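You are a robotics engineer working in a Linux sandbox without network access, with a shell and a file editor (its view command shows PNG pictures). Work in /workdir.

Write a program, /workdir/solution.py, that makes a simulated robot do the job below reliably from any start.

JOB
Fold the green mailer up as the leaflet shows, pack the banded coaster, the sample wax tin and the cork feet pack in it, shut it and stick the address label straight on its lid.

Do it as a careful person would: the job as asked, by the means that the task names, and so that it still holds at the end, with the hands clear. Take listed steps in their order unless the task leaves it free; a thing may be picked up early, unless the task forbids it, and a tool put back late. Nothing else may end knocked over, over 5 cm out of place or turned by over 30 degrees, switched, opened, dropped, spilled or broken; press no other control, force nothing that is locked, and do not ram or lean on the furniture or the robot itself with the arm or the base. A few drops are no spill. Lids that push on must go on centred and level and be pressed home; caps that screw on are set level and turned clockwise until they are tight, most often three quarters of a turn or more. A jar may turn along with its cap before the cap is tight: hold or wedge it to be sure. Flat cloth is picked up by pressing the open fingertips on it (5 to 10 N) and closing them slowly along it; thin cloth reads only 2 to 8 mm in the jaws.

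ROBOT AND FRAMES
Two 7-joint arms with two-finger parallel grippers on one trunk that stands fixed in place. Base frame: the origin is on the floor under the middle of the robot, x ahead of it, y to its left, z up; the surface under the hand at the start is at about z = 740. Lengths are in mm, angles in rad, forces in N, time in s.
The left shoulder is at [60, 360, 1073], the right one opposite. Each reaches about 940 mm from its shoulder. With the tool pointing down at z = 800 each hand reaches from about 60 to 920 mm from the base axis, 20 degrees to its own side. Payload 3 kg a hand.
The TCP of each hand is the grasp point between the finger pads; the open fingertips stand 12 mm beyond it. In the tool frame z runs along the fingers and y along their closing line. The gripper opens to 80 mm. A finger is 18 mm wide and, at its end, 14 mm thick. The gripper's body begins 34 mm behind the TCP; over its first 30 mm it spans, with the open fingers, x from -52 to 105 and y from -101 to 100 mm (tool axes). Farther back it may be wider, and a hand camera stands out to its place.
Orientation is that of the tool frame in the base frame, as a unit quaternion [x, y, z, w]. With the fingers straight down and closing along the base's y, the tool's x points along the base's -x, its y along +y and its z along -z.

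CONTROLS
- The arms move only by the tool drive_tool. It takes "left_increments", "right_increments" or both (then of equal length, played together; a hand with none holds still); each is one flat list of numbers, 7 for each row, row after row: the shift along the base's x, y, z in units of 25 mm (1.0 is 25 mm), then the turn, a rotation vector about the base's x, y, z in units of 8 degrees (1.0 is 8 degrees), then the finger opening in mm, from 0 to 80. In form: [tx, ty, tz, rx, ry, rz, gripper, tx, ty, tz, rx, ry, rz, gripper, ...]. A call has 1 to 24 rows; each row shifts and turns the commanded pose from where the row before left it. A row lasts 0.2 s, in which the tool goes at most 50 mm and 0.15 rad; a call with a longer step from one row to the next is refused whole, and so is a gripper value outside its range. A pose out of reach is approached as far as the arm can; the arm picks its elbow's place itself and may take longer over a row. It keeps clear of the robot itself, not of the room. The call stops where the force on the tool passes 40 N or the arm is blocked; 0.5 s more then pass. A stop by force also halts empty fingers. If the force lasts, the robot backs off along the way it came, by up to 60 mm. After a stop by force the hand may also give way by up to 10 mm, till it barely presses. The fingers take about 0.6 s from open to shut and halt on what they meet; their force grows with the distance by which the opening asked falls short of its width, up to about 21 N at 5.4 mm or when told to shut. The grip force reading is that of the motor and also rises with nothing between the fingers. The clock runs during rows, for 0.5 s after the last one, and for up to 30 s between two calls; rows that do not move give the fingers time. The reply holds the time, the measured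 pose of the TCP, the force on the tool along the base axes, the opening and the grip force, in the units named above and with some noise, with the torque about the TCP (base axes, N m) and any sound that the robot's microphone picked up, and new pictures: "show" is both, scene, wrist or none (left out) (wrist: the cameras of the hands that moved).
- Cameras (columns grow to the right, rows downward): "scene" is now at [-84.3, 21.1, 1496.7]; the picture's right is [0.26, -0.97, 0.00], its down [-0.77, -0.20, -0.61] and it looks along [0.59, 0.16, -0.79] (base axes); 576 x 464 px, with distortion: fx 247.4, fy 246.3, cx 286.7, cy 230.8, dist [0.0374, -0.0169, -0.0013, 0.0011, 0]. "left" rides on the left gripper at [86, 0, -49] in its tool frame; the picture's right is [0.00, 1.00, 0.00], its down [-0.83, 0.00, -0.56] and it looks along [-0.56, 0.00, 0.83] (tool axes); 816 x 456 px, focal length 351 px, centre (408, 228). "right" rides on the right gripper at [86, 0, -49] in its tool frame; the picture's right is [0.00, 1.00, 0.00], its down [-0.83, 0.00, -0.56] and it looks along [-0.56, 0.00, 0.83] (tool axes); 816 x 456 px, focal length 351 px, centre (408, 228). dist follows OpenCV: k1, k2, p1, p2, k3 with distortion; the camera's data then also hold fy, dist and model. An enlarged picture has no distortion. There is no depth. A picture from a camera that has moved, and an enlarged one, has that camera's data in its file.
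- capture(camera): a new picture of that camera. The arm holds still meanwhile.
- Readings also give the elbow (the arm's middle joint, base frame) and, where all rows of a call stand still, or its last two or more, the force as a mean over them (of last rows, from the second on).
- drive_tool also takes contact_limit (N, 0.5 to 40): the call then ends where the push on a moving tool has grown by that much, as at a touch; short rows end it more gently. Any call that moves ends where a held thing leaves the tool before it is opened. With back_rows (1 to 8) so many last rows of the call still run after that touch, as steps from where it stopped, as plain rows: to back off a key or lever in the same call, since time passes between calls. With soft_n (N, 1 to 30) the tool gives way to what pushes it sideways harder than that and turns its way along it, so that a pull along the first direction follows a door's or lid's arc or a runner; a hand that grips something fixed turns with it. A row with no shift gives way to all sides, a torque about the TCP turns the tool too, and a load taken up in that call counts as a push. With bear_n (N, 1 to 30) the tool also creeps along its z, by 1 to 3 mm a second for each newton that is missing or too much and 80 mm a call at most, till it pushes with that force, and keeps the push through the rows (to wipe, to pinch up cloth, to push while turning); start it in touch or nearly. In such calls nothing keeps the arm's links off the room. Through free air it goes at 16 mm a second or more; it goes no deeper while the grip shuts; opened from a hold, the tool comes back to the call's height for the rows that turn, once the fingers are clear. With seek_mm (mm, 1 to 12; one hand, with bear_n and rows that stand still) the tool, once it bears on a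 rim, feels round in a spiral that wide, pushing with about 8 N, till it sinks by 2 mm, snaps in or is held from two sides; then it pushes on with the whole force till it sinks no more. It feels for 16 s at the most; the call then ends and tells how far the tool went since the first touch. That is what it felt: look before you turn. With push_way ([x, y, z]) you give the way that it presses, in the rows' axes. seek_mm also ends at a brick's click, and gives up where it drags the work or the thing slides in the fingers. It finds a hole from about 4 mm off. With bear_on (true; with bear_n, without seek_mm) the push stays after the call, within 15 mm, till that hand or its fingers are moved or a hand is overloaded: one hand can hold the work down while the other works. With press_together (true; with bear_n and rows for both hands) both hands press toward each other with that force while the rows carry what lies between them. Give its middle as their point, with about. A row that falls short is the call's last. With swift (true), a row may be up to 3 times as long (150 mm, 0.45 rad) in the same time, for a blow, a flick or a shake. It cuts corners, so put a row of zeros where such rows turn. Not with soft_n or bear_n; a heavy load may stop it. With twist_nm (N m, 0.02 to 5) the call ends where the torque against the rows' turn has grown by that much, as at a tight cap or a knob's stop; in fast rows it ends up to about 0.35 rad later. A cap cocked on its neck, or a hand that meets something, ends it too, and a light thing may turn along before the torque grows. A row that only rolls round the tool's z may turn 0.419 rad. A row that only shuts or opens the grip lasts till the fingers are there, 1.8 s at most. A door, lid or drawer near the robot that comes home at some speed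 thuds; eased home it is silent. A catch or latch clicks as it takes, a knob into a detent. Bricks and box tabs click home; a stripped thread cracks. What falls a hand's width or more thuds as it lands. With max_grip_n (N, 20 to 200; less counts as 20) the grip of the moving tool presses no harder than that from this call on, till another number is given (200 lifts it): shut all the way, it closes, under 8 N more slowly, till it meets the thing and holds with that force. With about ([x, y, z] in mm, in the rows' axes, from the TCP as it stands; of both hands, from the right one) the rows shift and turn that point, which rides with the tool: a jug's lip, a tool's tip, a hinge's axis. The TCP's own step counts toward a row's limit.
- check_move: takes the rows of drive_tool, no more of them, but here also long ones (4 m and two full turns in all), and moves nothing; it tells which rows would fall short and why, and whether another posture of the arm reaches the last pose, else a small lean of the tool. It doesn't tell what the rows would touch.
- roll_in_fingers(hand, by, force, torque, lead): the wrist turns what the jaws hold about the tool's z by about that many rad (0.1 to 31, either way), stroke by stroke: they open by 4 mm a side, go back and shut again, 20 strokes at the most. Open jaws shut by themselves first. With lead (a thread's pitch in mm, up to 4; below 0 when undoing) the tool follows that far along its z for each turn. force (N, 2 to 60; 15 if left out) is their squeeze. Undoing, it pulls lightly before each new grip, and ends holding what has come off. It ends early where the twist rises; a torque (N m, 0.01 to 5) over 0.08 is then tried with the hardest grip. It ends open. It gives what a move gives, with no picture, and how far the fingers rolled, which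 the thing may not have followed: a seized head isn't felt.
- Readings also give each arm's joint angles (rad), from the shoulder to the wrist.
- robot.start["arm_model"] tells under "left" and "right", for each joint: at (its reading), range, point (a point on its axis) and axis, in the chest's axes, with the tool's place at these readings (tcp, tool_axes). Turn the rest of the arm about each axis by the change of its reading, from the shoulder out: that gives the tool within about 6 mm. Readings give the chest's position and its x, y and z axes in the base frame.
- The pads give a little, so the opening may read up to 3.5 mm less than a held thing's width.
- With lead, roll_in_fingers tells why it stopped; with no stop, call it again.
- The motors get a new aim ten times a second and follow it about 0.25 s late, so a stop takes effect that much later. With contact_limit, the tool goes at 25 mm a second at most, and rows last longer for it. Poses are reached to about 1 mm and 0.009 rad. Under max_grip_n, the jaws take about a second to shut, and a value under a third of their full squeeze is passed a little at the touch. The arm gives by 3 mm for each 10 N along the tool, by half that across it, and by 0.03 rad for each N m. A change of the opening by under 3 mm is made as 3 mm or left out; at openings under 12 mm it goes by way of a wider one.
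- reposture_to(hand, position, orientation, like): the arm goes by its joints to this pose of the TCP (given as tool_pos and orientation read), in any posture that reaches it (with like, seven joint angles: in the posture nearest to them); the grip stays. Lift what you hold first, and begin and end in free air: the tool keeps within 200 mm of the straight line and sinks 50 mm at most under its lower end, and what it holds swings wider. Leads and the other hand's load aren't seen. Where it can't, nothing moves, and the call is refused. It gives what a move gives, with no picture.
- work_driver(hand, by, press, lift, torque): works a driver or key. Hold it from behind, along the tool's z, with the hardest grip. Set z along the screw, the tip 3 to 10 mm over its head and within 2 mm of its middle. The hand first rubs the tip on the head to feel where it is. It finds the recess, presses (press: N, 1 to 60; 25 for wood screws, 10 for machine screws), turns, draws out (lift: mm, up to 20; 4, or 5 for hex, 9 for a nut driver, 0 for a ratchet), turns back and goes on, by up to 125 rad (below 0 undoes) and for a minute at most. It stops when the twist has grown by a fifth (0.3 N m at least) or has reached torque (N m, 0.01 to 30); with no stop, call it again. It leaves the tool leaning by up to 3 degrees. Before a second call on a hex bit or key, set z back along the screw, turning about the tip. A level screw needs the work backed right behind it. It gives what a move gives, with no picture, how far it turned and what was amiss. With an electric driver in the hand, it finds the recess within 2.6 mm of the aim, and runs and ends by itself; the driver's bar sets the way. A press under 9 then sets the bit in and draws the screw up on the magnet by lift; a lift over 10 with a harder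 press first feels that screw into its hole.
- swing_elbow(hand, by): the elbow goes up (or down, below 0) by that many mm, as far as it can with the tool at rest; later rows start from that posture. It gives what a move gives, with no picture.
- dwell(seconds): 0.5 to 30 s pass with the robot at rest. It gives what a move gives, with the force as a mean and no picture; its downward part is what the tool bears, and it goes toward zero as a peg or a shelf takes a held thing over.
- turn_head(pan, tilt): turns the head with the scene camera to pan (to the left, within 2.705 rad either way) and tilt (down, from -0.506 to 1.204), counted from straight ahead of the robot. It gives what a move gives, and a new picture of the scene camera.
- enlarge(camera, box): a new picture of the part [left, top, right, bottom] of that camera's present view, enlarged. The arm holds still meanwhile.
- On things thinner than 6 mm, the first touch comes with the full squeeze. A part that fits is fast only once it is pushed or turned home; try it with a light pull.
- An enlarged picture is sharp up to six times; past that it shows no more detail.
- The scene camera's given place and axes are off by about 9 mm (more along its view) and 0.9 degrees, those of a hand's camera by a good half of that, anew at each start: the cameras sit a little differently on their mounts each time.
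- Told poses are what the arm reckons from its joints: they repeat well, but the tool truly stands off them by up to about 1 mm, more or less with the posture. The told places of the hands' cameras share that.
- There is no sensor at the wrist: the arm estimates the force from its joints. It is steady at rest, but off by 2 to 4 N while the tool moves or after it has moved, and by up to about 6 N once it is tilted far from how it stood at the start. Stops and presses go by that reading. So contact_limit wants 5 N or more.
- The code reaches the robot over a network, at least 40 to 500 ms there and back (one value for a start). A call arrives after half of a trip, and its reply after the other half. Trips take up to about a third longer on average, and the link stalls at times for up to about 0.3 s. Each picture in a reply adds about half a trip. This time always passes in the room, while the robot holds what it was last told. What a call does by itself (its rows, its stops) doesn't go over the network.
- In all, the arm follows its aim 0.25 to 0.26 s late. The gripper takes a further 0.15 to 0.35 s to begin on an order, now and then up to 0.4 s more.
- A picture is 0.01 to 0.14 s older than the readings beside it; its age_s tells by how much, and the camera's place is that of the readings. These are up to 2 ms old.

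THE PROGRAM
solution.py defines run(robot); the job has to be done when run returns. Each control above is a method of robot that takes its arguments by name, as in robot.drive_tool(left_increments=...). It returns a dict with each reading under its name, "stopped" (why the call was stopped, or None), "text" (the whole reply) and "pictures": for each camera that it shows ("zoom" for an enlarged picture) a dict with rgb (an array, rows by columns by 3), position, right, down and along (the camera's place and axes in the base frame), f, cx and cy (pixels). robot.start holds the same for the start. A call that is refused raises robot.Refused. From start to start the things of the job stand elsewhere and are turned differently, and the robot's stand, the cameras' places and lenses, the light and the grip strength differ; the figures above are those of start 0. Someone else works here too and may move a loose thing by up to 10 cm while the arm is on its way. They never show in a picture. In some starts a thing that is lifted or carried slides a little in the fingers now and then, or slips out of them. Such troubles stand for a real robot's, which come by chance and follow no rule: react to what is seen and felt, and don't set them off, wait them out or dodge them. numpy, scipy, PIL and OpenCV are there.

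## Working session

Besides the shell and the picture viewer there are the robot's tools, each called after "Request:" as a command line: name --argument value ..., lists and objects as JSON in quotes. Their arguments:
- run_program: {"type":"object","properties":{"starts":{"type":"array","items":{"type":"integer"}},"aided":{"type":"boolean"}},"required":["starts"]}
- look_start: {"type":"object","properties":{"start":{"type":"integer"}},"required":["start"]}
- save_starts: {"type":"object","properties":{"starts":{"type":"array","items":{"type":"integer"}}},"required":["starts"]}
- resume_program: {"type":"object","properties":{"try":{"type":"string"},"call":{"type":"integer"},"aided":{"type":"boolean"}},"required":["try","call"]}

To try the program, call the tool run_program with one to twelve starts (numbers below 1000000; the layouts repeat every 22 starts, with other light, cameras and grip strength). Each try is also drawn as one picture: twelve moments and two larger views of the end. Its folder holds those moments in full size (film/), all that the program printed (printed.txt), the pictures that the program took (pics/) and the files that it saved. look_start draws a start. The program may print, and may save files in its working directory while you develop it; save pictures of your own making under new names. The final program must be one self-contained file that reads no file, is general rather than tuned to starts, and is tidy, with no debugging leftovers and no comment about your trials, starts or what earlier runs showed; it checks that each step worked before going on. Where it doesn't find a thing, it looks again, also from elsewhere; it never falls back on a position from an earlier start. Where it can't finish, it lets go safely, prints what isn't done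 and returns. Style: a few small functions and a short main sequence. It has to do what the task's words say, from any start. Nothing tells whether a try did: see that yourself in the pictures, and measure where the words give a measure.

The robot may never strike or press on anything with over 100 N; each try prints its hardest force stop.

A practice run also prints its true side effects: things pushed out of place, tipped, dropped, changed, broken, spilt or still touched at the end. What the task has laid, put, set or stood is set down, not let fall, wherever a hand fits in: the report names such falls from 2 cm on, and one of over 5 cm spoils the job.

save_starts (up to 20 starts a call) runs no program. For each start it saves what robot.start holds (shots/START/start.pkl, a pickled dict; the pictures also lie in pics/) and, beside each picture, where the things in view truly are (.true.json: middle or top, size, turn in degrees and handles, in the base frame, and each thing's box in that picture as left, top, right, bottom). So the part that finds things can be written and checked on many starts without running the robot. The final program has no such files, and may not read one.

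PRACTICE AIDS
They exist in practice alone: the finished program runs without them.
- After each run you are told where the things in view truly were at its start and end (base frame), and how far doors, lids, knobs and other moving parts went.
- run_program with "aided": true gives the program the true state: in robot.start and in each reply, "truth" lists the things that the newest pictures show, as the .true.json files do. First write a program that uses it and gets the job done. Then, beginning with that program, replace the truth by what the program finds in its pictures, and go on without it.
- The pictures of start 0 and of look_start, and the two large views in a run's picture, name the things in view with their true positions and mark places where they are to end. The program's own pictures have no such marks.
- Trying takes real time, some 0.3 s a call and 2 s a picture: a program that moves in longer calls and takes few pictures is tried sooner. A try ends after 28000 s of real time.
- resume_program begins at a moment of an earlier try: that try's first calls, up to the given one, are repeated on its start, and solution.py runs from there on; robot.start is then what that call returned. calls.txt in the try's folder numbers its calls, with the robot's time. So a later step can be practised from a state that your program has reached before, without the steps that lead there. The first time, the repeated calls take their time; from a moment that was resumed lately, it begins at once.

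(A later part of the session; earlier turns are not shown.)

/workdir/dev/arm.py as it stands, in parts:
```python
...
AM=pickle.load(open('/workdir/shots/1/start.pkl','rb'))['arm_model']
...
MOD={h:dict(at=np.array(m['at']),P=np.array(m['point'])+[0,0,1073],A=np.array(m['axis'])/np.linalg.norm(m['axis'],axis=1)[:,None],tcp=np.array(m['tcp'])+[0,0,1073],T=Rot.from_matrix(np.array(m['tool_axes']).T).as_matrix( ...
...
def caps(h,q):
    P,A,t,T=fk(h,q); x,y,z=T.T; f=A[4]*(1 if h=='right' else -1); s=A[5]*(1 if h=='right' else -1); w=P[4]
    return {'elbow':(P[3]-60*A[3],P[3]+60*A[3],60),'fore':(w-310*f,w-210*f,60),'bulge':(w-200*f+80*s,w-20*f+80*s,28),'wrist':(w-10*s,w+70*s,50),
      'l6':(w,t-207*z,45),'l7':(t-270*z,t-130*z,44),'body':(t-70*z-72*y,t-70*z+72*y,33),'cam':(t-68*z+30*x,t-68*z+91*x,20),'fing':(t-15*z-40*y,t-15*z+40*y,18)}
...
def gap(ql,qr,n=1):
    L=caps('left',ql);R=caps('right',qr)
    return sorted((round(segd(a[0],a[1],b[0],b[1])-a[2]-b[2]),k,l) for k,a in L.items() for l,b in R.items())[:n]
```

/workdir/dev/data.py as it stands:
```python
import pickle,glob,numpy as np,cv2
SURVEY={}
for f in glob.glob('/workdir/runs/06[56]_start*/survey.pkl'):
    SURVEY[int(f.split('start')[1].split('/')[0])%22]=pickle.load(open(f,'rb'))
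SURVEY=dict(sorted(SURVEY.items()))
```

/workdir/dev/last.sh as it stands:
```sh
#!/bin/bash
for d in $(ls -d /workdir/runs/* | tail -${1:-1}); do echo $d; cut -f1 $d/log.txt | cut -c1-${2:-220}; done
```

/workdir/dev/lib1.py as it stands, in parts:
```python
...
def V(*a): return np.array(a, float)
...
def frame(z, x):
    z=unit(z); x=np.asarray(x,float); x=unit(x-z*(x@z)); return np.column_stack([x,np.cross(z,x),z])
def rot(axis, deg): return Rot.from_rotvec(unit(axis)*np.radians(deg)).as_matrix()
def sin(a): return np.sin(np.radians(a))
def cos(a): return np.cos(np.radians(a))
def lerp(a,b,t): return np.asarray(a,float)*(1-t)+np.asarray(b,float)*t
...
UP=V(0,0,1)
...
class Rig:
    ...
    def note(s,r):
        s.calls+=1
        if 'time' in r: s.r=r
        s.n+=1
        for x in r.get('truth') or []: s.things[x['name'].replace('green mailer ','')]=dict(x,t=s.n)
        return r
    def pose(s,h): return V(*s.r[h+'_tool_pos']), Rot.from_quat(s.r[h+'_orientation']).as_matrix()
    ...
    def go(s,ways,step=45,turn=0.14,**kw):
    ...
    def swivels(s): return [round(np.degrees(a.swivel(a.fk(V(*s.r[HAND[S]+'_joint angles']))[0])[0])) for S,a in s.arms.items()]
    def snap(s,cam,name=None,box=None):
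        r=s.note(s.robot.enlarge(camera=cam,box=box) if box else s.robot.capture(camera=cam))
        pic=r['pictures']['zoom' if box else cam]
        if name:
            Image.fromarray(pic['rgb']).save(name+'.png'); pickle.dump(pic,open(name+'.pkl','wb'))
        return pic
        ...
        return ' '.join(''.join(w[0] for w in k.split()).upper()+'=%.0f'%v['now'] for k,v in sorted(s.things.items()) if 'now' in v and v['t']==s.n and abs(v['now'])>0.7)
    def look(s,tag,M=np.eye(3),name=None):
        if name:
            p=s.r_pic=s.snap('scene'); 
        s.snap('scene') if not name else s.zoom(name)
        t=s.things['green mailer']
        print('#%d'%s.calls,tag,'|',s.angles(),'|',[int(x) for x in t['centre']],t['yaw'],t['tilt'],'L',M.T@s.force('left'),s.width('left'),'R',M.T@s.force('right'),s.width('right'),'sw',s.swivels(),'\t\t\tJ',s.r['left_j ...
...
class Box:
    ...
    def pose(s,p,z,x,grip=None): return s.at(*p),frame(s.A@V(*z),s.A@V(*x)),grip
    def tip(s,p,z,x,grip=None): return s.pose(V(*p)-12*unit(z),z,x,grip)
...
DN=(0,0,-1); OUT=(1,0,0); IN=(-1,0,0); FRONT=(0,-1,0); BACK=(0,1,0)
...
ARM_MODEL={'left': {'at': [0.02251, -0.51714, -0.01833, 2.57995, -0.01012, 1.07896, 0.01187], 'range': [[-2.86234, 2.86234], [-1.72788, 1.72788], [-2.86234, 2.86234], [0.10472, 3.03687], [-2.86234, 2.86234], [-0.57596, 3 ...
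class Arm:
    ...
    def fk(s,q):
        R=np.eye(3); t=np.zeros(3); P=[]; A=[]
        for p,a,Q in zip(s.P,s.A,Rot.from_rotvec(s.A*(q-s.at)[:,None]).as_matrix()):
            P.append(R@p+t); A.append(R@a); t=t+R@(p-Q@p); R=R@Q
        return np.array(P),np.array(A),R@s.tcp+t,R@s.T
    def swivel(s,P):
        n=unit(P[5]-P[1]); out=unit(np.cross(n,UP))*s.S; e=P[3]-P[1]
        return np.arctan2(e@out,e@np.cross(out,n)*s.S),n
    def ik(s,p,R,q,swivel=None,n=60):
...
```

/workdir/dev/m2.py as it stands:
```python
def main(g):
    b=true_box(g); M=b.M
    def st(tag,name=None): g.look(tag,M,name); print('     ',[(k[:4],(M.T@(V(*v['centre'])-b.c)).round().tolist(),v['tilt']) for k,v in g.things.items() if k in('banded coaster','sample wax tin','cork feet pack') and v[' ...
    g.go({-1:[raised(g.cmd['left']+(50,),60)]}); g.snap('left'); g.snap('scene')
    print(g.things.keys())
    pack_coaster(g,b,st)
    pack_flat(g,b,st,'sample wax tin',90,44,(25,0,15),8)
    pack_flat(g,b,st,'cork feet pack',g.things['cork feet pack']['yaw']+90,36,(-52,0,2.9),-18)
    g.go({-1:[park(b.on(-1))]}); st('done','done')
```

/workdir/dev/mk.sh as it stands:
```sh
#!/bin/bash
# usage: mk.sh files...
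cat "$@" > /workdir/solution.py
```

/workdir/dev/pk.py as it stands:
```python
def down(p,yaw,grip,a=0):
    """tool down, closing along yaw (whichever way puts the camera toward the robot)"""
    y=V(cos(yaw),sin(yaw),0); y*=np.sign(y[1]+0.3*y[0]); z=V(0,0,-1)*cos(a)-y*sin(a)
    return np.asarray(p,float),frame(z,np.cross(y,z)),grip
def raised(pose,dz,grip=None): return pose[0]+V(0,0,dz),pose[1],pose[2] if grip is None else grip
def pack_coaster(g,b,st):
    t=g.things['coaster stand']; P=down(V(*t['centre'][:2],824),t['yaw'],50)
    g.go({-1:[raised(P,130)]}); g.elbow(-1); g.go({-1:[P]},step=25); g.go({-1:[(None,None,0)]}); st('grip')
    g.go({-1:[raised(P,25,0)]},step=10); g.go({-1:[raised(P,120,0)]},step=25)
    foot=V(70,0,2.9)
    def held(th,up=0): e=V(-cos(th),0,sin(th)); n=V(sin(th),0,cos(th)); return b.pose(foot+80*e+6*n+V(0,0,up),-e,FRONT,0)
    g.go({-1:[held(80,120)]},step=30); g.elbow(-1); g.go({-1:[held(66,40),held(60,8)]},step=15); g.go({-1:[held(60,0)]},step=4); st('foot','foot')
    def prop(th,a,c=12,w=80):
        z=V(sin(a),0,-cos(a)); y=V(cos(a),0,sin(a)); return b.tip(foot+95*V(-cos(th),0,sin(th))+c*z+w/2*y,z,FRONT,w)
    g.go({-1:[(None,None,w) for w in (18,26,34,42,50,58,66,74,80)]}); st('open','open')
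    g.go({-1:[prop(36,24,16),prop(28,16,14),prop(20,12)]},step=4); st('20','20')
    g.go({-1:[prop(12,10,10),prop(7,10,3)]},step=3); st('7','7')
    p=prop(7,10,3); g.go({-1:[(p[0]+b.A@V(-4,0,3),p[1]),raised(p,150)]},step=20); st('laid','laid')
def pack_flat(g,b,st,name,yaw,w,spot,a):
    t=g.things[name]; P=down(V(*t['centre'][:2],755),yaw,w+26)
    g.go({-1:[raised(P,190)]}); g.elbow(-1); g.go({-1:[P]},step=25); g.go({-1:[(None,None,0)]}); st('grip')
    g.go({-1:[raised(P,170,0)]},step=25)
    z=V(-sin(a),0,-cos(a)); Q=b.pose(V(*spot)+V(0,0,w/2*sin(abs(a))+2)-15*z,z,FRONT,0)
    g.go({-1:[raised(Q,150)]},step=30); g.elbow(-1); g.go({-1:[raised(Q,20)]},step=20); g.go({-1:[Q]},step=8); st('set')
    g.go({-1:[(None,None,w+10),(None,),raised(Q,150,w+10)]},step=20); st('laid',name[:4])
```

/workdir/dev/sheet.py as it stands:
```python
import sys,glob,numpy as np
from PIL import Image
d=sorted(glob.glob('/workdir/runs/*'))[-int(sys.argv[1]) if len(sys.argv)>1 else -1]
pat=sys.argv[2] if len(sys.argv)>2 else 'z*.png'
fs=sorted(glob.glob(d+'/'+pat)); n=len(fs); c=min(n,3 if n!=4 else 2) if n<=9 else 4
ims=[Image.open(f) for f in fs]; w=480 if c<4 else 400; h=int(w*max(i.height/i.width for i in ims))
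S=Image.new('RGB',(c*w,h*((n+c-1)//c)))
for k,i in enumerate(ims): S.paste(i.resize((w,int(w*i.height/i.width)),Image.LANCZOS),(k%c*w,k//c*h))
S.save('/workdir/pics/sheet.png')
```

```bash
cd /workdir; dev/last.sh 1 200; python3 dev/sheet.py
```

```text
/workdir/runs/085_start1
dict_keys(['green mailer', 'banded coaster', 'inside', 'sample wax tin', 'cork feet pack', 'address label', 'right wall top', 'left wall top', 'tuck flap', 'right outer wall', 'left outer wall', 'righTraceback (most recent call last):
  File "/workdir/dev/sheet.py", line 6, in <module>
    ims=[Image.open(f) for f in fs]; w=480 if c<4 else 400; h=int(w*max(i.height/i.width for i in ims))
                                                                    ~~~^^^^^^^^^^^^^^^^^^^^^^^^^^^^^^^
ValueError: max() iterable argument is empty
```

```bash
cd /workdir; sed -i "s/    print(g.things.keys())/    g.things.setdefault('coaster stand',dict(centre=g.things['banded coaster']['centre'],yaw=-80))/" dev/m2.py; dev/mk.sh dev/lib1.py dev/st.py dev/pk.py dev/m2.py
```

```text
(no output)
```

Request:
resume_program --try "084_start1" --call 258 --aided true

```text
start 1: the program ran to its end; ended at 331 s after 8 calls; force stops 0; side effects: none; picture: runs/086_start1/film.png
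truly, at the start (base frame, mm): green mailer middle [410.0, 85.0, 741.0], turned -99.0 degrees; banded coaster middle [322.0, 318.0, 791.0], turned -90.0 degrees; green mailer inside top [414.0, 84.0, 743.0], turned -99.0 degrees; sample wax tin middle [341.0, 425.0, 748.0], turned -175.0 degrees; cork feet pack middle [503.0, 432.0, 748.0], turned 126.0 degrees; address label middle [426.0, -325.0, 815.0], turned -77.0 degrees; green mailer left inner wall middle [443.0, 292.0, 741.0], turned to 0.0 degrees (shut 90.0, open 0.0); green mailer left wall top middle [437.0, 257.0, 741.0], turned to 0.0 degrees (shut 90.0, open 0.0); coaster stand middle [322.0, 318.0, 748.0], turned -80.0 degrees; green mailer tuck flap middle [693.0, 40.0, 741.0], turned to -0.0 degrees (shut 90.0, open 0.0); green mailer right lid wing middle [584.0, -61.0, 741.0], turned to 0.0 degrees (shut 90.0, open 0.0); green mailer left outer wall middle [432.0, 220.0, 741.0], turned to 0.0 degrees (shut 90.0, open 0.0); green mailer lid middle [601.0, 55.0, 741.0], turned to -0.0 degrees (shut 90.0, open 0.0); green mailer left front ear middle [335.0, 227.0, 741.0], turned to -0.0 degrees (shut 90.0, open 0.0); green mailer left back ear middle [525.0, 197.0, 741.0], turned to 0.0 degrees (shut 90.0, open 0.0); mailer leaflet middle [650.0, -335.0, 873.0], turned -94.0 degrees
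truly, at the end (base frame, mm): green mailer middle [437.0, 82.0, 741.0], turned -102.0 degrees; banded coaster middle [322.0, 318.0, 791.0], turned -90.0 degrees; green mailer inside top [441.0, 81.0, 743.0], turned -102.0 degrees; sample wax tin middle [341.0, 425.0, 748.0], turned -175.0 degrees; cork feet pack middle [503.0, 432.0, 748.0], turned 126.0 degrees; address label middle [426.0, -325.0, 815.0], turned -77.0 degrees; coaster stand middle [322.0, 318.0, 748.0], turned -80.0 degrees; green mailer right lid wing middle [478.0, -46.0, 872.0], turned to -1.3 degrees (shut 90.0, open 0.0); green mailer left front ear middle [423.0, 188.0, 774.0], turned to 89.6 degrees (shut 90.0, open 0.0); green mailer left wall top middle [458.0, 180.0, 808.0], turned to 91.2 degrees (shut 90.0, open 0.0); green mailer left outer wall middle [458.0, 183.0, 775.0], turned to 89.6 degrees (shut 90.0, open 0.0); green mailer right wall top middle [416.0, -16.0, 809.0], turned to 89.9 degrees (shut 90.0, open 0.0); green mailer left inner wall middle [457.0, 177.0, 775.0], turned to 88.2 degrees (shut 90.0, open 0.0); green mailer left lid wing middle [527.0, 183.0, 872.0], turned to -0.9 degrees (shut 90.0, open 0.0); green mailer tuck flap middle [503.0, 68.0, 963.0], turned to 0.6 degrees (shut 90.0, open 0.0); green mailer right outer wall middle [415.0, -19.0, 775.0], turned to 89.6 degrees (shut 90.0, open 0.0)
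truly, parts that move: green mailer left inner wall turns from 90 (shut) to 0 (open) degrees: 0 at the start, 0 to 88.2 on the way, 88.2 at the end; green mailer left wall top turns from 90 (shut) to 0 (open) degrees: 0 at the start, 0 to 91.2 on the way, 91.2 at the end; green mailer tuck flap turns from 90 (shut) to 0 (open) degrees: -0 at the start, -0 to 0.6 on the way, 0.6 at the end; green mailer right lid wing turns from 90 (shut) to 0 (open) degrees: 0 at the start, -1.3 to 0 on the way, -1.3 at the end; green mailer left outer wall turns from 90 (shut) to 0 (open) degrees: 0 at the start, 0 to 89.6 on the way, 89.6 at the end; green mailer lid turns from 90 (shut) to 0 (open) degrees: -0 at the start, -0.5 to -0 on the way, -0.5 at the end; green mailer left front ear turns from 90 (shut) to 0 (open) degrees: -0 at the start, -0 to 89.6 on the way, 89.6 at the end; green mailer left back ear turns from 90 (shut) to 0 (open) degrees: 0 at the start, 0 to 0 on the way, 0 at the end
```

```bash
cd /workdir; dev/last.sh 1 200; python3 dev/sheet.py
```

```text
/workdir/runs/086_start1
NOTE 6 ["left hand out of reach, approached as far as the arm can: row 2 (row 2: the arm would meet the robot's body; short by 8.0 mm and 0.0 rad)"]
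JOINTS [0.974, -1.049, -1.103, 3.03, -1.04, 1.103, 1.037] [-1.393, 0.967, 2.056, 2.669, -0.883, 1.23, 0.728]
#8 ABORT | FW=89 LFE=90 LIW=88 LLW=-1 LOW=90 LWT=91 RLW=-1 ROW=90 RWT=90 | [437, 82, 741] -102.0 0 L [-1.   0.4 -1.1] 50.4 R [ 0.4 -1.   2.5] 44.2 sw [53, 53] 
```

```bash
cd /workdir; cat > dev/pl.py <<'E'
def between(a,b,step,turn):
    """Poses from a (left out) to b, at most a step and a turn apart."""
    rv=Rot.from_matrix(b[1]@a[1].T).as_rotvec()
    n=max(1,int(np.ceil(max(np.linalg.norm(b[0]-a[0])/step,np.linalg.norm(rv)/turn))))
    return [(lerp(a[0],b[0],k/n),Rot.from_rotvec(rv*k/n).as_matrix()@a[1]) for k in range(1,n+1)]
def strain(s,q,miss):
    margin=min((q-s.lo).min(),(s.hi-q).min()); sw=np.degrees(s.swivel(s.fk(q)[0])[0])
    return miss+40*max(0,0.25-margin)+20*max(0,0.25-abs(q[5]))+0.05*abs(sw-55)+0.2*max(0,abs(sw-58)-28)
def trace(s,q,poses):
    worst=0
    for a,b in zip(poses,poses[1:]):
        for p,R in between(a,b,60,0.3):
            q,miss=s.ik(p,R,q,n=8); worst=max(worst,strain(s,q,miss))
    return worst,q
def postures(s,poses,now):
    out=[]
    for seed in ((-0.4,0.6,1.0,2.2,-0.5,1,0),(1.2,-0.6,-0.6,2.5,-0.4,1,0))[:1+(now[1]<-0.3)]:
        for j7 in (-2.4,0.6):
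            q=V(*seed)*V(s.S,1,s.S,1,s.S,1,1); q[6]=j7
            for sw in (50,35,20,65,80,95):
                q,miss=s.ik(*poses[0][:2],q,sw)
                if miss<3: out.append((max(strain(s,q,0),trace(s,q,poses)[0])+0.5*abs(q-now)[:3].max(),q))
    return sorted(out,key=lambda c:c[0])
def fly(g,S,poses):
    """Go by the joints to the first pose, in the posture that best suits the rest."""
    h=HAND[S]; arm=g.arms[S]; p,R=poses[0][:2]; C=postures(arm,poses,V(*g.r[h+'_joint angles']))
    for cost,q in C[:8]:
        try: r=g.note(g.robot.reposture_to(hand=h,position=p.tolist(),orientation=Rot.from_matrix(R).as_quat().tolist(),like=q.tolist()))
        except g.robot.Refused as e: print('refused',round(cost,1),q.round(2).tolist(),str(e)[:150]); continue
        g.cmd[h]=(p,R); print('fly',h,round(cost,1),q.round(2).tolist(),g.swivels(),r['stopped'] or ''); return
    print('no posture'); raise Abort
def high(pose,z=1050): return V(*pose[0][:2],z),pose[1],pose[2]
def rise(g,S,z=1050):
    p,R=g.cmd[HAND[S]]; g.go({S:[(V(*p[:2],z),R)]})
E
python3 - <<'E'
import time
exec(open('/workdir/dev/lib1.py').read()); exec(open('/workdir/dev/pl.py').read()); exec(open('/workdir/dev/pk.py').read())
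import sys; sys.path.insert(0,'/workdir/dev')
from data import SURVEY
st={'arm_model':ARM_MODEL,'chest position':[0,0,1073],'chest axes':np.eye(3).tolist()}
arm=Arm(st,-1)
for k,s in SURVEY.items():
    T=s['things']; t=T['coaster stand']; P=down(V(*t['centre'][:2],824),t['yaw'],50); t0=time.time()
    o=[]
    for flip in (0,180):
        Q=(P[0],P[1]@rot(UP,flip),0)
        C=postures(arm,[high(Q,1000),Q],np.array([0,0.5,0,2,0,1,0]))
        o.append((round(C[0][0],1),C[0][1].round(2).tolist(),round(np.degrees(arm.swivel(arm.fk(C[0][1])[0])[0]))) if C else None)
    print(k,o,round(time.time()-t0,1))
E
```

```text
0 [(np.float64(10.6), [0.64, -1.3, -0.92, 2.92, -0.88, 1.44, 1.09], 65), (np.float64(10.6), [0.64, -1.3, -0.92, 2.92, -0.88, 1.44, -2.05], 65)] 0.2
1 [(np.float64(10.9), [1.05, -1.31, -0.91, 2.93, -0.88, 1.44, 1.06], 65), (np.float64(10.9), [1.05, -1.31, -0.91, 2.93, -0.88, 1.44, -2.08], 65)] 0.2
2 [(np.float64(1.3), [1.49, -0.84, -1.34, 2.37, -0.89, 1.2, 0.27], 50), (np.float64(1.3), [1.49, -0.84, -1.34, 2.37, -0.89, 1.2, -2.87], 50)] 0.1
3 [(np.float64(1.3), [1.62, -1.13, -1.2, 2.57, -1.03, 1.39, 0.74], 65), (np.float64(1.3), [1.62, -1.13, -1.2, 2.57, -1.03, 1.39, -2.41], 65)] 0.1
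4 [(np.float64(2.5), [1.05, -1.19, -1.07, 2.74, -0.98, 1.4, 1.14], 65), (np.float64(2.5), [1.05, -1.19, -1.07, 2.74, -0.98, 1.4, -2.0], 65)] 0.1
5 [(np.float64(1.2), [1.65, -0.83, -1.42, 2.28, -0.9, 1.21, 0.7], 50), (np.float64(1.2), [1.65, -0.83, -1.42, 2.28, -0.9, 1.21, -2.44], 50)] 0.1
6 [(np.float64(1.3), [1.2, -1.14, -1.18, 2.6, -1.02, 1.39, 0.92], 65), (np.float64(1.3), [1.2, -1.14, -1.18, 2.6, -1.02, 1.39, -2.22], 65)] 0.2
7 [(np.float64(1.3), [1.37, -0.85, -1.31, 2.41, -0.89, 1.2, 0.59], 50), (np.float64(1.3), [1.37, -0.85, -1.31, 2.41, -0.89, 1.2, -2.55], 50)] 0.1
8 [(np.float64(1.3), [1.59, -1.11, -1.26, 2.48, -1.05, 1.39, 0.74], 65), (np.float64(1.3), [1.59, -1.11, -1.26, 2.48, -1.05, 1.39, -2.4], 65)] 0.1
9 [(np.float64(1.4), [1.05, -1.18, -1.09, 2.72, -0.99, 1.4, 0.54], 65), (np.float64(1.4), [1.05, -1.18, -1.09, 2.72, -0.99, 1.4, -2.6], 65)] 0.1
10 [(np.float64(1.3), [1.66, -1.1, -1.29, 2.43, -1.05, 1.39, 1.07], 65), (np.float64(1.3), [1.66, -1.1, -1.29, 2.43, -1.05, 1.39, -2.07], 65)] 0.1
11 [(np.float64(1.3), [1.75, -0.83, -1.45, 2.24, -0.9, 1.21, 1.19], 50), (np.float64(1.3), [1.75, -0.83, -1.45, 2.24, -0.9, 1.21, -1.95], 50)] 0.1
```

```bash
cd /workdir; python3 - <<'E'
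s=open('dev/pl.py').read()
a=s.index('def postures'); b=s.index('def fly')
s=s[:a]+'''def postures(s,poses,now):
    out=[]
    for j7 in (-2.4,0.6):
        q=V(-0.9*s.S,0.8,1.6*s.S,2.3,-0.8*s.S,1.2,j7)
        for sw in (50,35,20,65,80,95):
            q,miss=s.ik(*poses[0][:2],q,sw)
            twin=q.copy(); twin[1]*=-1; twin[[0,2]]-=np.pi*np.sign(q[[0,2]])
            for c in (q,twin):
                if miss<3 and (c>=s.lo).all() and (c<=s.hi).all() and (c[1]>0 or now[1]<-0.3):
                    out.append((max(strain(s,c,0),trace(s,c,poses)[0])+1.0*abs(c-now)[:3].max(),c))
    return sorted(out,key=lambda c:c[0])
'''+s[b:]
open('dev/pl.py','w').write(s)
s=open('dev/pk.py').read()
a=s.index('def pack_coaster'); b=s.index('    g.go({-1:[prop(36')
s=s[:a]+'''def grasp(g,p,yaws,grip):
    """the first way to take a thing from above that suits the left arm"""
    best=[]
    for pitch in (0,12,24):
        for yaw in yaws:
            y=V(cos(yaw),sin(yaw),0); y*=np.sign(y[1]+0.3*y[0])
            for sg in (1,-1):
                R=frame(-UP,np.cross(sg*y,-UP)); P=(V(*p),R@rot((0,-1,0),pitch),grip)
                C=postures(g.arms[-1],[high(P,1000),P],V(*g.r['left_joint angles']))
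                if C: best.append((C[0][0]+pitch*0.2+(sg<0)*0.5+yaws.index(yaw)*3,pitch,P))
        if best and min(b[0] for b in best)<7+pitch*0.2: break
    c,pitch,P=min(best,key=lambda b:b[0]); print('grasp',round(c,1),pitch,P[1][:,0])
    return P,pitch
def pack_coaster(g,b,st):
    t=g.things['coaster stand']; P,pitch=grasp(g,(*t['centre'][:2],826),[t['yaw']],50)
    fly(g,-1,[high(P,1000),P]); g.go({-1:[raised(P,50)]}); g.go({-1:[P]},step=20); g.go({-1:[(None,None,0)]}); st('grip')
    g.go({-1:[raised(P,25,0)]},step=10); g.go({-1:[raised(P,170,0)]},step=25)
    foot=V(70,0,2.9)
    def held(th,up=0):
        e=V(-cos(th),0,sin(th)); n=V(sin(th),0,cos(th)); p,R,_=b.pose(foot+82*e+6*n+V(0,0,up),-e,FRONT); return p,R@rot((0,-1,0),pitch),0
    fly(g,-1,[held(80,180),held(60),b.tip((20,0,20),DN,FRONT)]); g.go({-1:[held(66,40),held(60,8)]},step=15); g.go({-1:[held(60,0)]},step=4); st('foot','foot')
    def prop(th,a,c=12,w=80):
        z=V(sin(a),0,-cos(a)); y=V(cos(a),0,sin(a)); return b.tip(foot+95*V(-cos(th),0,sin(th))+c*z+w/2*y,z,FRONT,w)
    g.go({-1:[(None,None,w) for w in (18,26,34,42,50,58,66,74,80)]}); st('open','open')
'''+s[b:]
a=s.index('def pack_flat')
s=s[:a]+'''def pack_flat(g,b,st,name,yaws,w,spot,a):
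    t=g.things[name]; P,pitch=grasp(g,(*t['centre'][:2],755),yaws,w+26)
    rise(g,-1,1000); fly(g,-1,[high(P,1000),P]); g.go({-1:[raised(P,50)]}); g.go({-1:[P]},step=20); g.go({-1:[(None,None,0)]}); st('grip')
    g.go({-1:[raised(P,245,0)]},step=25)
    z=V(-sin(a),0,-cos(a)); Q=b.pose(V(*spot)+V(0,0,w/2*sin(abs(a))+2)-15*z,z,FRONT,0)
    fly(g,-1,[high(Q,1000),Q]); g.go({-1:[raised(Q,20)]},step=25); g.go({-1:[Q]},step=8); st('set')
    g.go({-1:[(None,None,w+10),(None,),raised(Q,150,w+10)]},step=20); st('laid',name[:4])
'''
open('dev/pk.py','w').write(s)
s=open('dev/m2.py').read()
s=s.replace("tin',90,44","tin',[90],44").replace("g.things['cork feet pack']['yaw']+90,","[g.things['cork feet pack']['yaw']+90],")
open('dev/m2.py','w').write(s)
E
dev/mk.sh dev/lib1.py dev/pl.py dev/st.py dev/pk.py dev/m2.py
```

```text
(no output)
```

Request:
resume_program --try "084_start1" --call 258 --aided true

```text
start 1: the program crashed; ended at 327 s after 4 calls; force stops 0; side effects: none; picture: runs/087_start1/film.png
truly, at the start (base frame, mm): green mailer middle [410.0, 85.0, 741.0], turned -99.0 degrees; banded coaster middle [322.0, 318.0, 791.0], turned -90.0 degrees; green mailer inside top [414.0, 84.0, 743.0], turned -99.0 degrees; sample wax tin middle [341.0, 425.0, 748.0], turned -175.0 degrees; cork feet pack middle [503.0, 432.0, 748.0], turned 126.0 degrees; address label middle [426.0, -325.0, 815.0], turned -77.0 degrees; green mailer left inner wall middle [443.0, 292.0, 741.0], turned to 0.0 degrees (shut 90.0, open 0.0); green mailer left wall top middle [437.0, 257.0, 741.0], turned to 0.0 degrees (shut 90.0, open 0.0); coaster stand middle [322.0, 318.0, 748.0], turned -80.0 degrees; green mailer tuck flap middle [693.0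, 40.0, 741.0], turned to -0.0 degrees (shut 90.0, open 0.0); green mailer right lid wing middle [584.0, -61.0, 741.0], turned to 0.0 degrees (shut 90.0, open 0.0); green mailer left outer wall middle [432.0, 220.0, 741.0], turned to 0.0 degrees (shut 90.0, open 0.0); green mailer lid middle [601.0, 55.0, 741.0], turned to -0.0 degrees (shut 90.0, open 0.0); green mailer left front ear middle [335.0, 227.0, 741.0], turned to -0.0 degrees (shut 90.0, open 0.0); green mailer left back ear middle [525.0, 197.0, 741.0], turned to 0.0 degrees (shut 90.0, open 0.0); mailer leaflet middle [650.0, -335.0, 873.0], turned -94.0 degrees
truly, at the end (base frame, mm): green mailer middle [437.0, 82.0, 741.0], turned -102.0 degrees; banded coaster middle [322.0, 318.0, 791.0], turned -90.0 degrees; green mailer inside top [441.0, 81.0, 743.0], turned -102.0 degrees; sample wax tin middle [341.0, 425.0, 748.0], turned -175.0 degrees; cork feet pack middle [503.0, 432.0, 748.0], turned 126.0 degrees; address label middle [426.0, -325.0, 815.0], turned -77.0 degrees; green mailer right lid wing middle [478.0, -46.0, 872.0], turned to -1.3 degrees (shut 90.0, open 0.0); green mailer right wall top middle [416.0, -16.0, 809.0], turned to 89.9 degrees (shut 90.0, open 0.0); green mailer left lid wing middle [527.0, 183.0, 872.0], turned to -0.9 degrees (shut 90.0, open 0.0); green mailer tuck flap middle [503.0, 68.0, 963.0], turned to 0.6 degrees (shut 90.0, open 0.0); green mailer right outer wall middle [415.0, -19.0, 775.0], turned to 89.6 degrees (shut 90.0, open 0.0); green mailer right front ear middle [381.0, -8.0, 774.0], turned to 89.6 degrees (shut 90.0, open 0.0); green mailer right inner wall middle [417.0, -12.0, 776.0], turned to 89.5 degrees (shut 90.0, open 0.0); green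 mailer right back ear middle [451.0, -23.0, 774.0], turned to 89.6 degrees (shut 90.0, open 0.0); green mailer lid middle [502.0, 68.0, 871.0], turned to -0.5 degrees (shut 90.0, open 0.0); green mailer left wall top middle [458.0, 180.0, 808.0], turned to 91.2 degrees (shut 90.0, open 0.0)
truly, parts that move: green mailer left inner wall turns from 90 (shut) to 0 (open) degrees: 0 at the start, 0 to 0 on the way, 0 at the end; green mailer left wall top turns from 90 (shut) to 0 (open) degrees: 0 at the start, 0 to 91.2 on the way, 91.2 at the end; green mailer tuck flap turns from 90 (shut) to 0 (open) degrees: -0 at the start, -0 to 0.6 on the way, 0.6 at the end; green mailer right lid wing turns from 90 (shut) to 0 (open) degrees: 0 at the start, -1.3 to 0 on the way, -1.3 at the end; green mailer left outer wall turns from 90 (shut) to 0 (open) degrees: 0 at the start, 0 to 89.6 on the way, 89.6 at the end; green mailer lid turns from 90 (shut) to 0 (open) degrees: -0 at the start, -0.5 to -0 on the way, -0.5 at the end; green mailer left front ear turns from 90 (shut) to 0 (open) degrees: -0 at the start, -0 to 89.6 on the way, 89.6 at the end; green mailer left back ear turns from 90 (shut) to 0 (open) degrees: 0 at the start, 0 to 0 on the way, 0 at the end
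Traceback (most recent call last):
  File "solution.py", line 18, in run
    try: main(g)
         ~~~~^^^
  File "solution.py", line 382, in main
    pack_coaster(g,b,st)
    ~~~~~~~~~~~~^^^^^^^^
  File "solution.py", line 357, in pack_coaster
    t=g.things['coaster stand']; P,pitch=grasp(g,(*t['centre'][:2],826),[t['yaw']],50)
                                         ~~~~~^^^^^^^^^^^^^^^^^^^^^^^^^^^^^^^^^^^^^^^^
  File "solution.py", line 354, in grasp
    c,pitch,P=min(best,key=lambda b:b[0]); print('grasp',round(c,1),pitch,P[1][:,0])
              ~~~^^^^^^^^^^^^^^^^^^^^^^^^
ValueError: min() iterable argument is empty
```

```bash
cd /workdir; dev/last.sh 1 200 | sed 's/|.*| \[/| [/'; python3 dev/sheet.py
```

```text
/workdir/runs/087_start1Traceback (most recent call last):
  File "/workdir/dev/sheet.py", line 6, in <module>
    ims=[Image.open(f) for f in fs]; w=480 if c<4 else 400; h=int(w*max(i.height/i.width for i in ims))
                                                                    ~~~^^^^^^^^^^^^^^^^^^^^^^^^^^^^^^^
ValueError: max() iterable argument is empty
```

```bash
cd /workdir; cat dev/arm.py; cat dev/plan.py | head -50; python3 - <<'E'
import sys; sys.path.insert(0,'dev')
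from data import SURVEY
s=SURVEY[1]; print(s['start'].keys() if isinstance(s['start'],dict) else type(s['start'])); print(list(s['things'])); print(s['things']['green mailer'], s['things'].get('mailer leaflet'))
for k,s in SURVEY.items(): print(k,s['start'].get('left_joint angles'),s['start'].get('right_joint angles'),s['start'].get('left_tool_pos'),s['start'].get('right_tool_pos'),s['start'].get('chest position'))
E
```

```text
import numpy as np,pickle
from scipy.spatial.transform import Rotation as Rot
AM=pickle.load(open('/workdir/shots/1/start.pkl','rb'))['arm_model']
def _rot(a,t):
    K=np.array([[0,-a[2],a[1]],[a[2],0,-a[0]],[-a[1],a[0],0]]); return np.eye(3)+np.sin(t)*K+(1-np.cos(t))*K@K
MOD={h:dict(at=np.array(m['at']),P=np.array(m['point'])+[0,0,1073],A=np.array(m['axis'])/np.linalg.norm(m['axis'],axis=1)[:,None],tcp=np.array(m['tcp'])+[0,0,1073],T=Rot.from_matrix(np.array(m['tool_axes']).T).as_matrix(),rng=np.array(m['range'])) for h,m in AM.items()}
def fk(h,q):
    m=MOD[h]; R=np.eye(3); t=np.zeros(3); P=[];A=[]
    for p,a,d in zip(m['P'],m['A'],np.array(q)-m['at']):
        P.append(R@p+t); A.append(R@a); Q=_rot(a,d); t=t+R@(p-Q@p); R=R@Q
    return np.array(P),np.array(A),R@m['tcp']+t,R@m['T']
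def ik(h,p,R,q0=None,j3=0.07):
    q=np.array([0.6,0.3,j3,2.1,0,0.8,-0.8] if q0 is None else q0,float); m=MOD[h]
    for it in range(100):
        P,A,t,T=fk(h,q); e=np.r_[(p-t)/300,Rot.from_matrix(R@T.T).as_rotvec(),0.05*(j3-q[2])]
        J=np.vstack([np.cross(A,t-P).T/300,A.T,0.05*np.eye(7)[2]])
        d=J.T@np.linalg.solve(J@J.T+1e-4*np.eye(7),e); q=np.clip(q+d*min(1,0.3/max(1e-9,abs(d).max())),*m['rng'].T)
        if abs(d).max()<1e-4: break
    return q,np.linalg.norm(e[:6])*300
def caps(h,q):
    P,A,t,T=fk(h,q); x,y,z=T.T; f=A[4]*(1 if h=='right' else -1); s=A[5]*(1 if h=='right' else -1); w=P[4]
    return {'elbow':(P[3]-60*A[3],P[3]+60*A[3],60),'fore':(w-310*f,w-210*f,60),'bulge':(w-200*f+80*s,w-20*f+80*s,28),'wrist':(w-10*s,w+70*s,50),
      'l6':(w,t-207*z,45),'l7':(t-270*z,t-130*z,44),'body':(t-70*z-72*y,t-70*z+72*y,33),'cam':(t-68*z+30*x,t-68*z+91*x,20),'fing':(t-15*z-40*y,t-15*z+40*y,18)}
def segd(a,b,c,d):
    t=np.linspace(0,1,13)[:,None]; p=a+(b-a)*t; e=d-c; s=np.clip((p-c)@e/(e@e),0,1)[:,None]; return np.linalg.norm(p-c-s*e,axis=1).min()
def gap(ql,qr,n=1):
    L=caps('left',ql);R=caps('right',qr)
    return sorted((round(segd(a[0],a[1],b[0],b[1])-a[2]-b[2]),k,l) for k,a in L.items() for l,b in R.items())[:n]
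import sys,json,glob
sys.path.insert(0,'/workdir/dev')
from arm import *
exec(open('/workdir/dev/lib1.py').read())
LAY=[]
for k in range(12):
    T={}
    for f in glob.glob(f'/workdir/shots/{k}/pics/*.true.json'):
        for t in json.load(open(f))['things']: T[t['name']]=t
    LAY.append(T)
def box(k): m=LAY[k]['green mailer']; return Box(m['centre'],m['yaw'])
def sol(h,pose):
    q=np.array([0.6,0.3,0.07,2.1,0,0.8,-0.8]); best=None
    for j7 in (-0.8,-2.4,0.8):
        q[6]=j7; r=ik(h,pose[0],pose[1],q)
        if best is None or r[1]<best[1]: best=r
        if r[1]<1: break
    return best
def pair(f,tag='',lays=range(12)):
    out=[]
    for k in lays:
        l,r=f(box(k)); ql,el=sol('left',l); qr,er=sol('right',r); g=gap(ql,qr)[0]
        out.append('%d%s%s'%(g[0],'' if g[0]>30 else g[1][0]+g[2][0],'' if max(el,er)<2 else '!L'*int(el>2)+'!R'*int(er>2)))
    print(tag,' '.join(out))
dict_keys(['stopped', 'text', 'time', 'left_tool_pos', 'left_orientation', 'left_contact_force', 'left_moment', 'left_grip_width', 'left_grasp_force', 'left_joint angles', 'left_elbow', 'right_tool_pos', 'right_orientation', 'right_contact_force', 'right_moment', 'right_grip_width', 'right_grasp_force', 'right_joint angles', 'right_elbow', 'chest position', 'chest axes', 'head pan, tilt', 'truth', 'arm_model'])
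['green mailer', 'banded coaster', 'inside', 'sample wax tin', 'cork feet pack', 'address label', 'back wall', 'right back ear', 'lid', 'right outer wall', 'left inner wall', 'right lid wing', 'right wall top', 'left wall top', 'left back ear', 'right inner wall', 'front wall', 'right front ear', 'small gauge', 'nut board', 'rod pad', 'left outer wall', 'left front ear', 'label feeder', 'mailer leaflet', 'coaster stand', 'left lid wing']
{'name': 'green mailer', 'centre': [410.0, 85.0, 741.0], 'size': [206.0, 128.0, 3.0], 'yaw': -99.0, 'tilt': 0, 'foot_top_z': [740.0, 743.0], 't': 39} {'name': 'mailer leaflet', 'centre': [650.0, -335.0, 873.0], 'size': [420.0, 193.0, 265.0], 'yaw': -94.0, 'tilt': 0, 'foot_top_z': [740.0, 1005.0], 't': 24}
0 [-0.239, -0.469, 0.035, 2.705, 0.021, 0.904, -0.22] [0.698, 0.188, 0.082, 1.984, -0.021, 0.969, 0.787] [423.9, 435.7, 1012.5] [482.3, 54.0, 1011.5] [0.0, 0.2, 1073.0]
1 [-0.063, -0.272, 0.003, 2.567, 0.002, 0.848, -0.059] [0.653, 0.164, 0.084, 2.082, -0.017, 0.895, 0.747] [483.7, 384.9, 1000.1] [484.6, 23.5, 988.4] [-0.0, -0.0, 1073.1]
2 [-0.042, -0.264, 0.024, 2.499, 0.009, 0.906, -0.023] [0.302, -0.068, 0.309, 2.215, 0.024, 0.991, 0.599] [498.4, 367.5, 1020.3] [481.5, -61.5, 1045.6] [-0.0, 0.0, 1072.9]
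3 [0.005, -0.253, 0.082, 2.386, 0.024, 1.009, 0.07] [0.129, -0.024, 0.105, 2.185, 0.003, 0.979, 0.232] [516.0, 319.3, 1058.1] [573.5, -237.6, 1038.4] [-0.0, -0.1, 1073.0]
4 [-0.113, -0.546, 0.059, 2.85, 0.04, 0.84, -0.091] [0.513, -0.075, 0.084, 2.262, 0.009, 0.955, 0.59] [394.1, 380.0, 983.3] [479.4, -73.9, 1032.1] [0.1, -0.0, 1072.9]
5 [0.262, 0.023, 0.112, 2.271, -0.003, 0.848, 0.375] [0.155, -0.07, 0.087, 2.227, 0.007, 0.983, 0.239] [544.4, 170.3, 988.5] [558.5, -235.6, 1042.6] [-0.1, 0.1, 1072.9]
6 [-0.185, -0.276, 0.037, 2.545, 0.012, 0.873, -0.157] [0.337, 0.22, 0.073, 1.96, -0.019, 0.962, 0.419] [484.0, 423.7, 1008.7] [610.9, -123.0, 1004.4] [0.1, -0.0, 1073.0]
7 [-0.14, -0.141, 0.016, 2.428, 0.003, 0.855, -0.126] [0.515, -0.016, 0.08, 2.32, 0.002, 0.838, 0.592] [525.4, 418.4, 1001.2] [478.8, -76.3, 987.5] [-0.1, 0.1, 1073.1]
8 [0.103, -0.319, 0.127, 2.429, 0.047, 1.031, 0.199] [0.298, -0.209, 0.12, 2.37, 0.031, 0.977, 0.4] [487.0, 257.4, 1064.8] [487.1, -166.9, 1046.4] [0.1, -0.0, 1072.9]
9 [0.082, -0.34, 0.101, 2.62, 0.045, 0.862, 0.15] [0.386, 0.157, 0.082, 2.068, -0.017, 0.916, 0.475] [458.9, 285.9, 1003.6] [573.4, -103.4, 997.0] [0.0, -0.1, 1073.0]
10 [0.094, -0.325, 0.129, 2.471, 0.049, 0.991, 0.19] [0.208, 0.218, 0.075, 1.944, -0.019, 0.981, 0.293] [481.9, 261.5, 1051.1] [638.5, -194.0, 1011.5] [0.1, 0.0, 1072.9]
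11 [0.105, 0.026, 0.059, 2.22, -0.002, 0.895, 0.164] [0.103, -0.208, 0.08, 2.391, 0.021, 0.958, 0.171] [582.9, 273.8, 1003.9] [517.2, -274.2, 1039.3] [-0.0, -0.1, 1072.9]
```

```bash
cd /workdir; cat > dev/mock.py <<'E'
"""dry run: python3 dev/mock.py layouts [file]; reports reach, arm gaps and clutter"""
import sys,io,os,numpy as np,contextlib,traceback
sys.path.insert(0,'/workdir/dev')
from arm import *
from data import SURVEY
def rz(d): return Rot.from_euler('z',d,degrees=True).as_matrix()
def solid(t,tent=False):
    a,b,c=t['size']; z0,z1=t['foot_top_z']
    g=np.array([(x,y,z) for x in np.linspace(-a/2,a/2,int(a/12)+2) for y in np.linspace(-b/2,b/2,int(b/12)+2) for z in np.linspace(0,z1-z0,int((z1-z0)/12)+2)])
    if tent: g=g[abs(abs(g[:,1])-(b/2)*(1-g[:,2]/c))<7]
    else: g=g[(abs(g[:,0])>a/2-1)|(abs(g[:,1])>b/2-1)|(g[:,2]>z1-z0-1)]
    return g@rz(t['yaw']).T+np.array([*t['centre'][:2],z0])
def parts(w):
    return {'f+':(-9,9,w/2,w/2+14,-10,12),'f-':(-9,9,-w/2-14,-w/2,-10,12),'F+':(-10,10,w/2,w/2+24,-36,-10),'F-':(-10,10,-w/2-24,-w/2,-36,-10),
       'body':(-23,23,-101,101,-60,-35),'Body':(-31,31,-101,101,-103,-60),'block':(-53,-30,-17,17,-86,-47),'cam':(30,110,-15,15,-88,-49)}
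def mn(h,p,R,q,n=12):
    q=np.array(q,float); m=MOD[h]
    for it in range(n):
        P,A,t,T=fk(h,q); e=np.r_[(p-t)/300,Rot.from_matrix(R@T.T).as_rotvec()]
        if np.linalg.norm(e)<1e-4: break
        J=np.vstack([np.cross(A,t-P).T/300,A.T]); d=J.T@np.linalg.solve(J@J.T+1e-4*np.eye(6),e)
        out=(q+d<m['rng'][:,0])|(q+d>m['rng'][:,1])
        if out.any(): J[:,out]=0; d=J.T@np.linalg.solve(J@J.T+1e-3*np.eye(6),e)
        q=np.clip(q+d*min(1,0.3/max(1e-9,abs(d).max())),*m['rng'].T)
    return q,np.linalg.norm(e)*300
class Refused(Exception): pass
class Mock:
    Refused=Refused; mock=True
    def __init__(s,k):
        S=SURVEY[k]; s.k=k; s.T={n:dict(t,name=n) for n,t in S['things'].items()}; s.st=S['start']; s.tag='start'; s.bad={}; s.t=0; s.n=0
        s.q={h:np.array(s.st[h+'_joint angles']) for h in MOD}; s.cmd={h:fk(h,s.q[h])[2:] for h in MOD}; s.w={h:80. for h in MOD}
        T=s.T; s.C={'leaf':solid(T['mailer leaflet'],True),'feed':solid(T['label feeder']),'stand':solid(T['coaster stand']),'coas':solid(dict(T['coaster stand'],size=[14,96,99],foot_top_z=[740,839])),
          'tin':solid(T['sample wax tin']),'cork':solid(T['cork feet pack']),'label':solid(T['address label'])}
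        s.start=dict(s.reply(),arm_model=AM)
    def reply(s,**kw):
        r={'stopped':None,'text':'','time':s.t,'chest position':[0,0,1073],'chest axes':np.eye(3).tolist(),'truth':list(s.T.values()),'head pan, tilt':[0,0.9],'pictures':{},**kw}; s.n+=1
        for h,q in s.q.items():
            P,A,t,T=fk(h,q); r.update({h+'_tool_pos':t.tolist(),h+'_orientation':Rot.from_matrix(T).as_quat().tolist(),h+'_contact_force':[0,0,0],h+'_moment':[0,0,0],h+'_grip_width':s.width(h),h+'_grasp_force':0,h+'_joint angles':q.round(3).tolist()})
        return r
    def width(s,h): return 71.1 if s.w[h]==70 else max(s.w[h],2.5)
    def flag(s,kind,v):
        k=(s.tag,kind); s.bad[k]=min(s.bad.get(k,1e9),v)
    def check(s,hands):
        g=gap(s.q['left'],s.q['right'])[0]
        if g[0]<25: s.flag('gap:'+g[1]+'/'+g[2],g[0])
        for h in hands:
            q=s.q[h]; P,A,t,T=fk(h,q); K=caps(h,q); m=np.minimum(q-MOD[h]['rng'][:,0],MOD[h]['rng'][:,1]-q)
            if m.min()<0.04: s.flag(h[0]+':j%d'%(m.argmin()+1),m.min())
            if abs(q[5])<0.08: s.flag(h[0]+':sing',abs(q[5]))
            B=np.array(list(parts(s.w[h]).values()),float); names=list(parts(0))
            low=min(min(a[2],b[2])-r for n,(a,b,r) in K.items() if n not in('body','cam','fing'))
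            low=min(low,min((t+T@[x,y,z])[2] for b in B[4:] for x in b[:2] for y in b[2:4] for z in b[4:]))
            if low<745: s.flag(h[0]+':table',low-740)
            for n,X in s.C.items():
                if np.linalg.norm(X.mean(0)-t)>650: continue
                L=(X-t)@T; d=np.maximum(B[:,None,::2]-L,L-B[:,None,1::2]); d=(np.linalg.norm(np.maximum(d,0),axis=2)+np.minimum(d.max(2),0)).min(1); best=(d.min(),names[d.argmin()])
                for c in ('elbow','fore','bulge','wrist','l6','l7'):
                    a,b,r=K[c]; u=np.clip((X-a)@(b-a)/((b-a)@(b-a)),0,1)[:,None]; best=min(best,(np.linalg.norm(X-a-u*(b-a),axis=1).min()-r,c))
                if best[0]<12: s.flag(h[0]+':'+n+'/'+best[1],best[0])
    def drive_tool(s,left_increments=None,right_increments=None,**kw):
        R={h:np.reshape(x,(-1,7)) for h,x in (('left',left_increments),('right',right_increments)) if x}; n=max(map(len,R.values())); assert n<=24
        for i in range(n):
            for h,rows in R.items():
                r=rows[i]; p,Q=s.cmd[h]; assert np.linalg.norm(r[:3])<=2.001 and np.linalg.norm(r[3:6])*np.radians(8)<=0.1501 and 0<=r[6]<=80
                s.cmd[h]=p+25*r[:3],Rot.from_rotvec(np.radians(8*r[3:6])).as_matrix()@Q; s.w[h]=r[6]
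                s.q[h],e=mn(h,*s.cmd[h],s.q[h])
                if e>2: s.flag(h[0]+':MISS',-e)
            if any(abs(rows[i][:6]).max()>0 for rows in R.values()) and (i%2 or i==n-1): s.check(R)
        s.t+=0.2*n+0.5
        return s.reply(**({'heard':'click, click'} if 'bear_n' in kw else {}))
    def reposture_to(s,hand,position,orientation,like):
        R=Rot.from_quat(orientation).as_matrix(); q,e=mn(hand,np.array(position),R,like,40); q0=s.q[hand]; p0=fk(hand,q0)[2]; p=np.array(position)
        if e>2: raise Refused('no posture')
        for u in np.linspace(0,1,12)[1:]:
            s.q[hand]=q0+(q-q0)*u; t=fk(hand,s.q[hand])[2]; s.check([hand]); a=np.clip((t-p0)@(p-p0)/max(1,(p-p0)@(p-p0)),0,1); off=np.linalg.norm(t-p0-a*(p-p0))
            if off>200: s.flag(hand[0]+':swing',-off)
            if t[2]<min(p[2],p0[2])-50: s.flag(hand[0]+':sink',t[2]-min(p[2],p0[2]))
        s.cmd[hand]=p,R; s.t+=3; return s.reply()
    def dwell(s,seconds): s.t+=seconds; return s.reply()
    def turn_head(s,pan,tilt): return s.capture('scene')
    def pic(s): return dict(rgb=np.zeros((8,8,3),np.uint8),position=np.array([0,0,1500.]),right=np.array([0,-1,0.]),down=np.array([-1,0,0.]),along=np.array([0,0,-1.]),f=250,cx=200,cy=200)
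    def capture(s,camera): return s.reply(pictures={camera:s.pic()})
    def enlarge(s,camera,box): return s.reply(pictures={'zoom':s.pic()})
def one(k,src,verbose):
    os.makedirs('/tmp/mock%d'%k,exist_ok=True); os.chdir('/tmp/mock%d'%k)
    m=Mock(k); ns={}; out=sys.stdout; err=''
    try: exec(compile(src,'solution.py','exec'),ns); ns['run'](m)
    except Exception: err=traceback.format_exc()[-900:]
    sys.stdout.flush(); sys.stdout=out; by={}
    for (tag,kind),v in m.bad.items(): by.setdefault(tag,[]).append('%s %.*f'%(kind,2*(':j' in kind or 'sing' in kind),v))
    return 'L%d [%s t=%d n=%d] '%(k,m.tag,m.t,m.n)+'; '.join('%s> %s'%(t,', '.join(v)) for t,v in by.items())+('\n'+err if err else '')+('\n'+''.join(l.split('\t')[0].rstrip()[:150]+'\n' for l in open('log.txt') if l[0]!='#') if verbose else '')
if __name__=='__main__':
    import multiprocessing as mp
    ks=list(SURVEY) if sys.argv[1]=='all' else [int(x) for x in sys.argv[1].split(',')]; src=open('/workdir/solution.py').read()
    with mp.Pool(2) as P:
        for r in P.starmap(one,[(k,src,len(sys.argv)>2) for k in ks]): print(r)
E
python3 - <<'E'
s=open('/workdir/dev/lib1.py').read()
s=s.replace("    def look(s,tag,M=np.eye(3),name=None):\n","    def look(s,tag,M=np.eye(3),name=None):\n        if getattr(s.robot,'mock',0): s.robot.tag=str(tag); return\n")
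open('/workdir/dev/lib1.py','w').write(s)
import numpy as np
exec(s); exec(open('/workdir/dev/pl.py').read()); exec(open('/workdir/dev/pk.py').read())
st={'arm_model':ARM_MODEL,'chest position':[0,0,1073],'chest axes':np.eye(3).tolist()}
np.set_printoptions(precision=2)
for S in (-1,1):
  arm=Arm(st,S)
  for p in ((450,0,1000),(350,-330*S,1000),(700,0,900)):
    q=V(0.5,0.2,0.1,2.1,0,0.9,0.4)
    q,e=arm.ik(V(*p),frame(DN,IN),q)
    for sw in np.linspace(0,55,6): q,e=arm.ik(V(*p),frame(DN,IN),q,sw)
    print(S,p,q,e)
E
```

```text
-1 (450, 0, 1000) [-0.68  0.91  1.64  2.15 -0.96  1.28  1.4 ] 0.0006069012233276468
-1 (350, 330, 1000) [ 0.98 -1.13 -0.9   2.88 -0.82  1.3   0.77] 0.0006045814979945772
-1 (700, 0, 900) [-0.18  1.14  1.12  1.31 -1.02  1.29  0.95] 0.08458063047796854
1 (450, 0, 1000) [-0.68  0.91  1.64  2.15 -0.96  1.28  1.4 ] 0.0006045141945935003
1 (350, -330, 1000) [ 0.98 -1.13 -0.9   2.88 -0.82  1.3   0.77] 0.0006012464566773346
1 (700, 0, 900) [-0.18  1.14  1.12  1.31 -1.02  1.29  0.95] 0.08457891061315193
```

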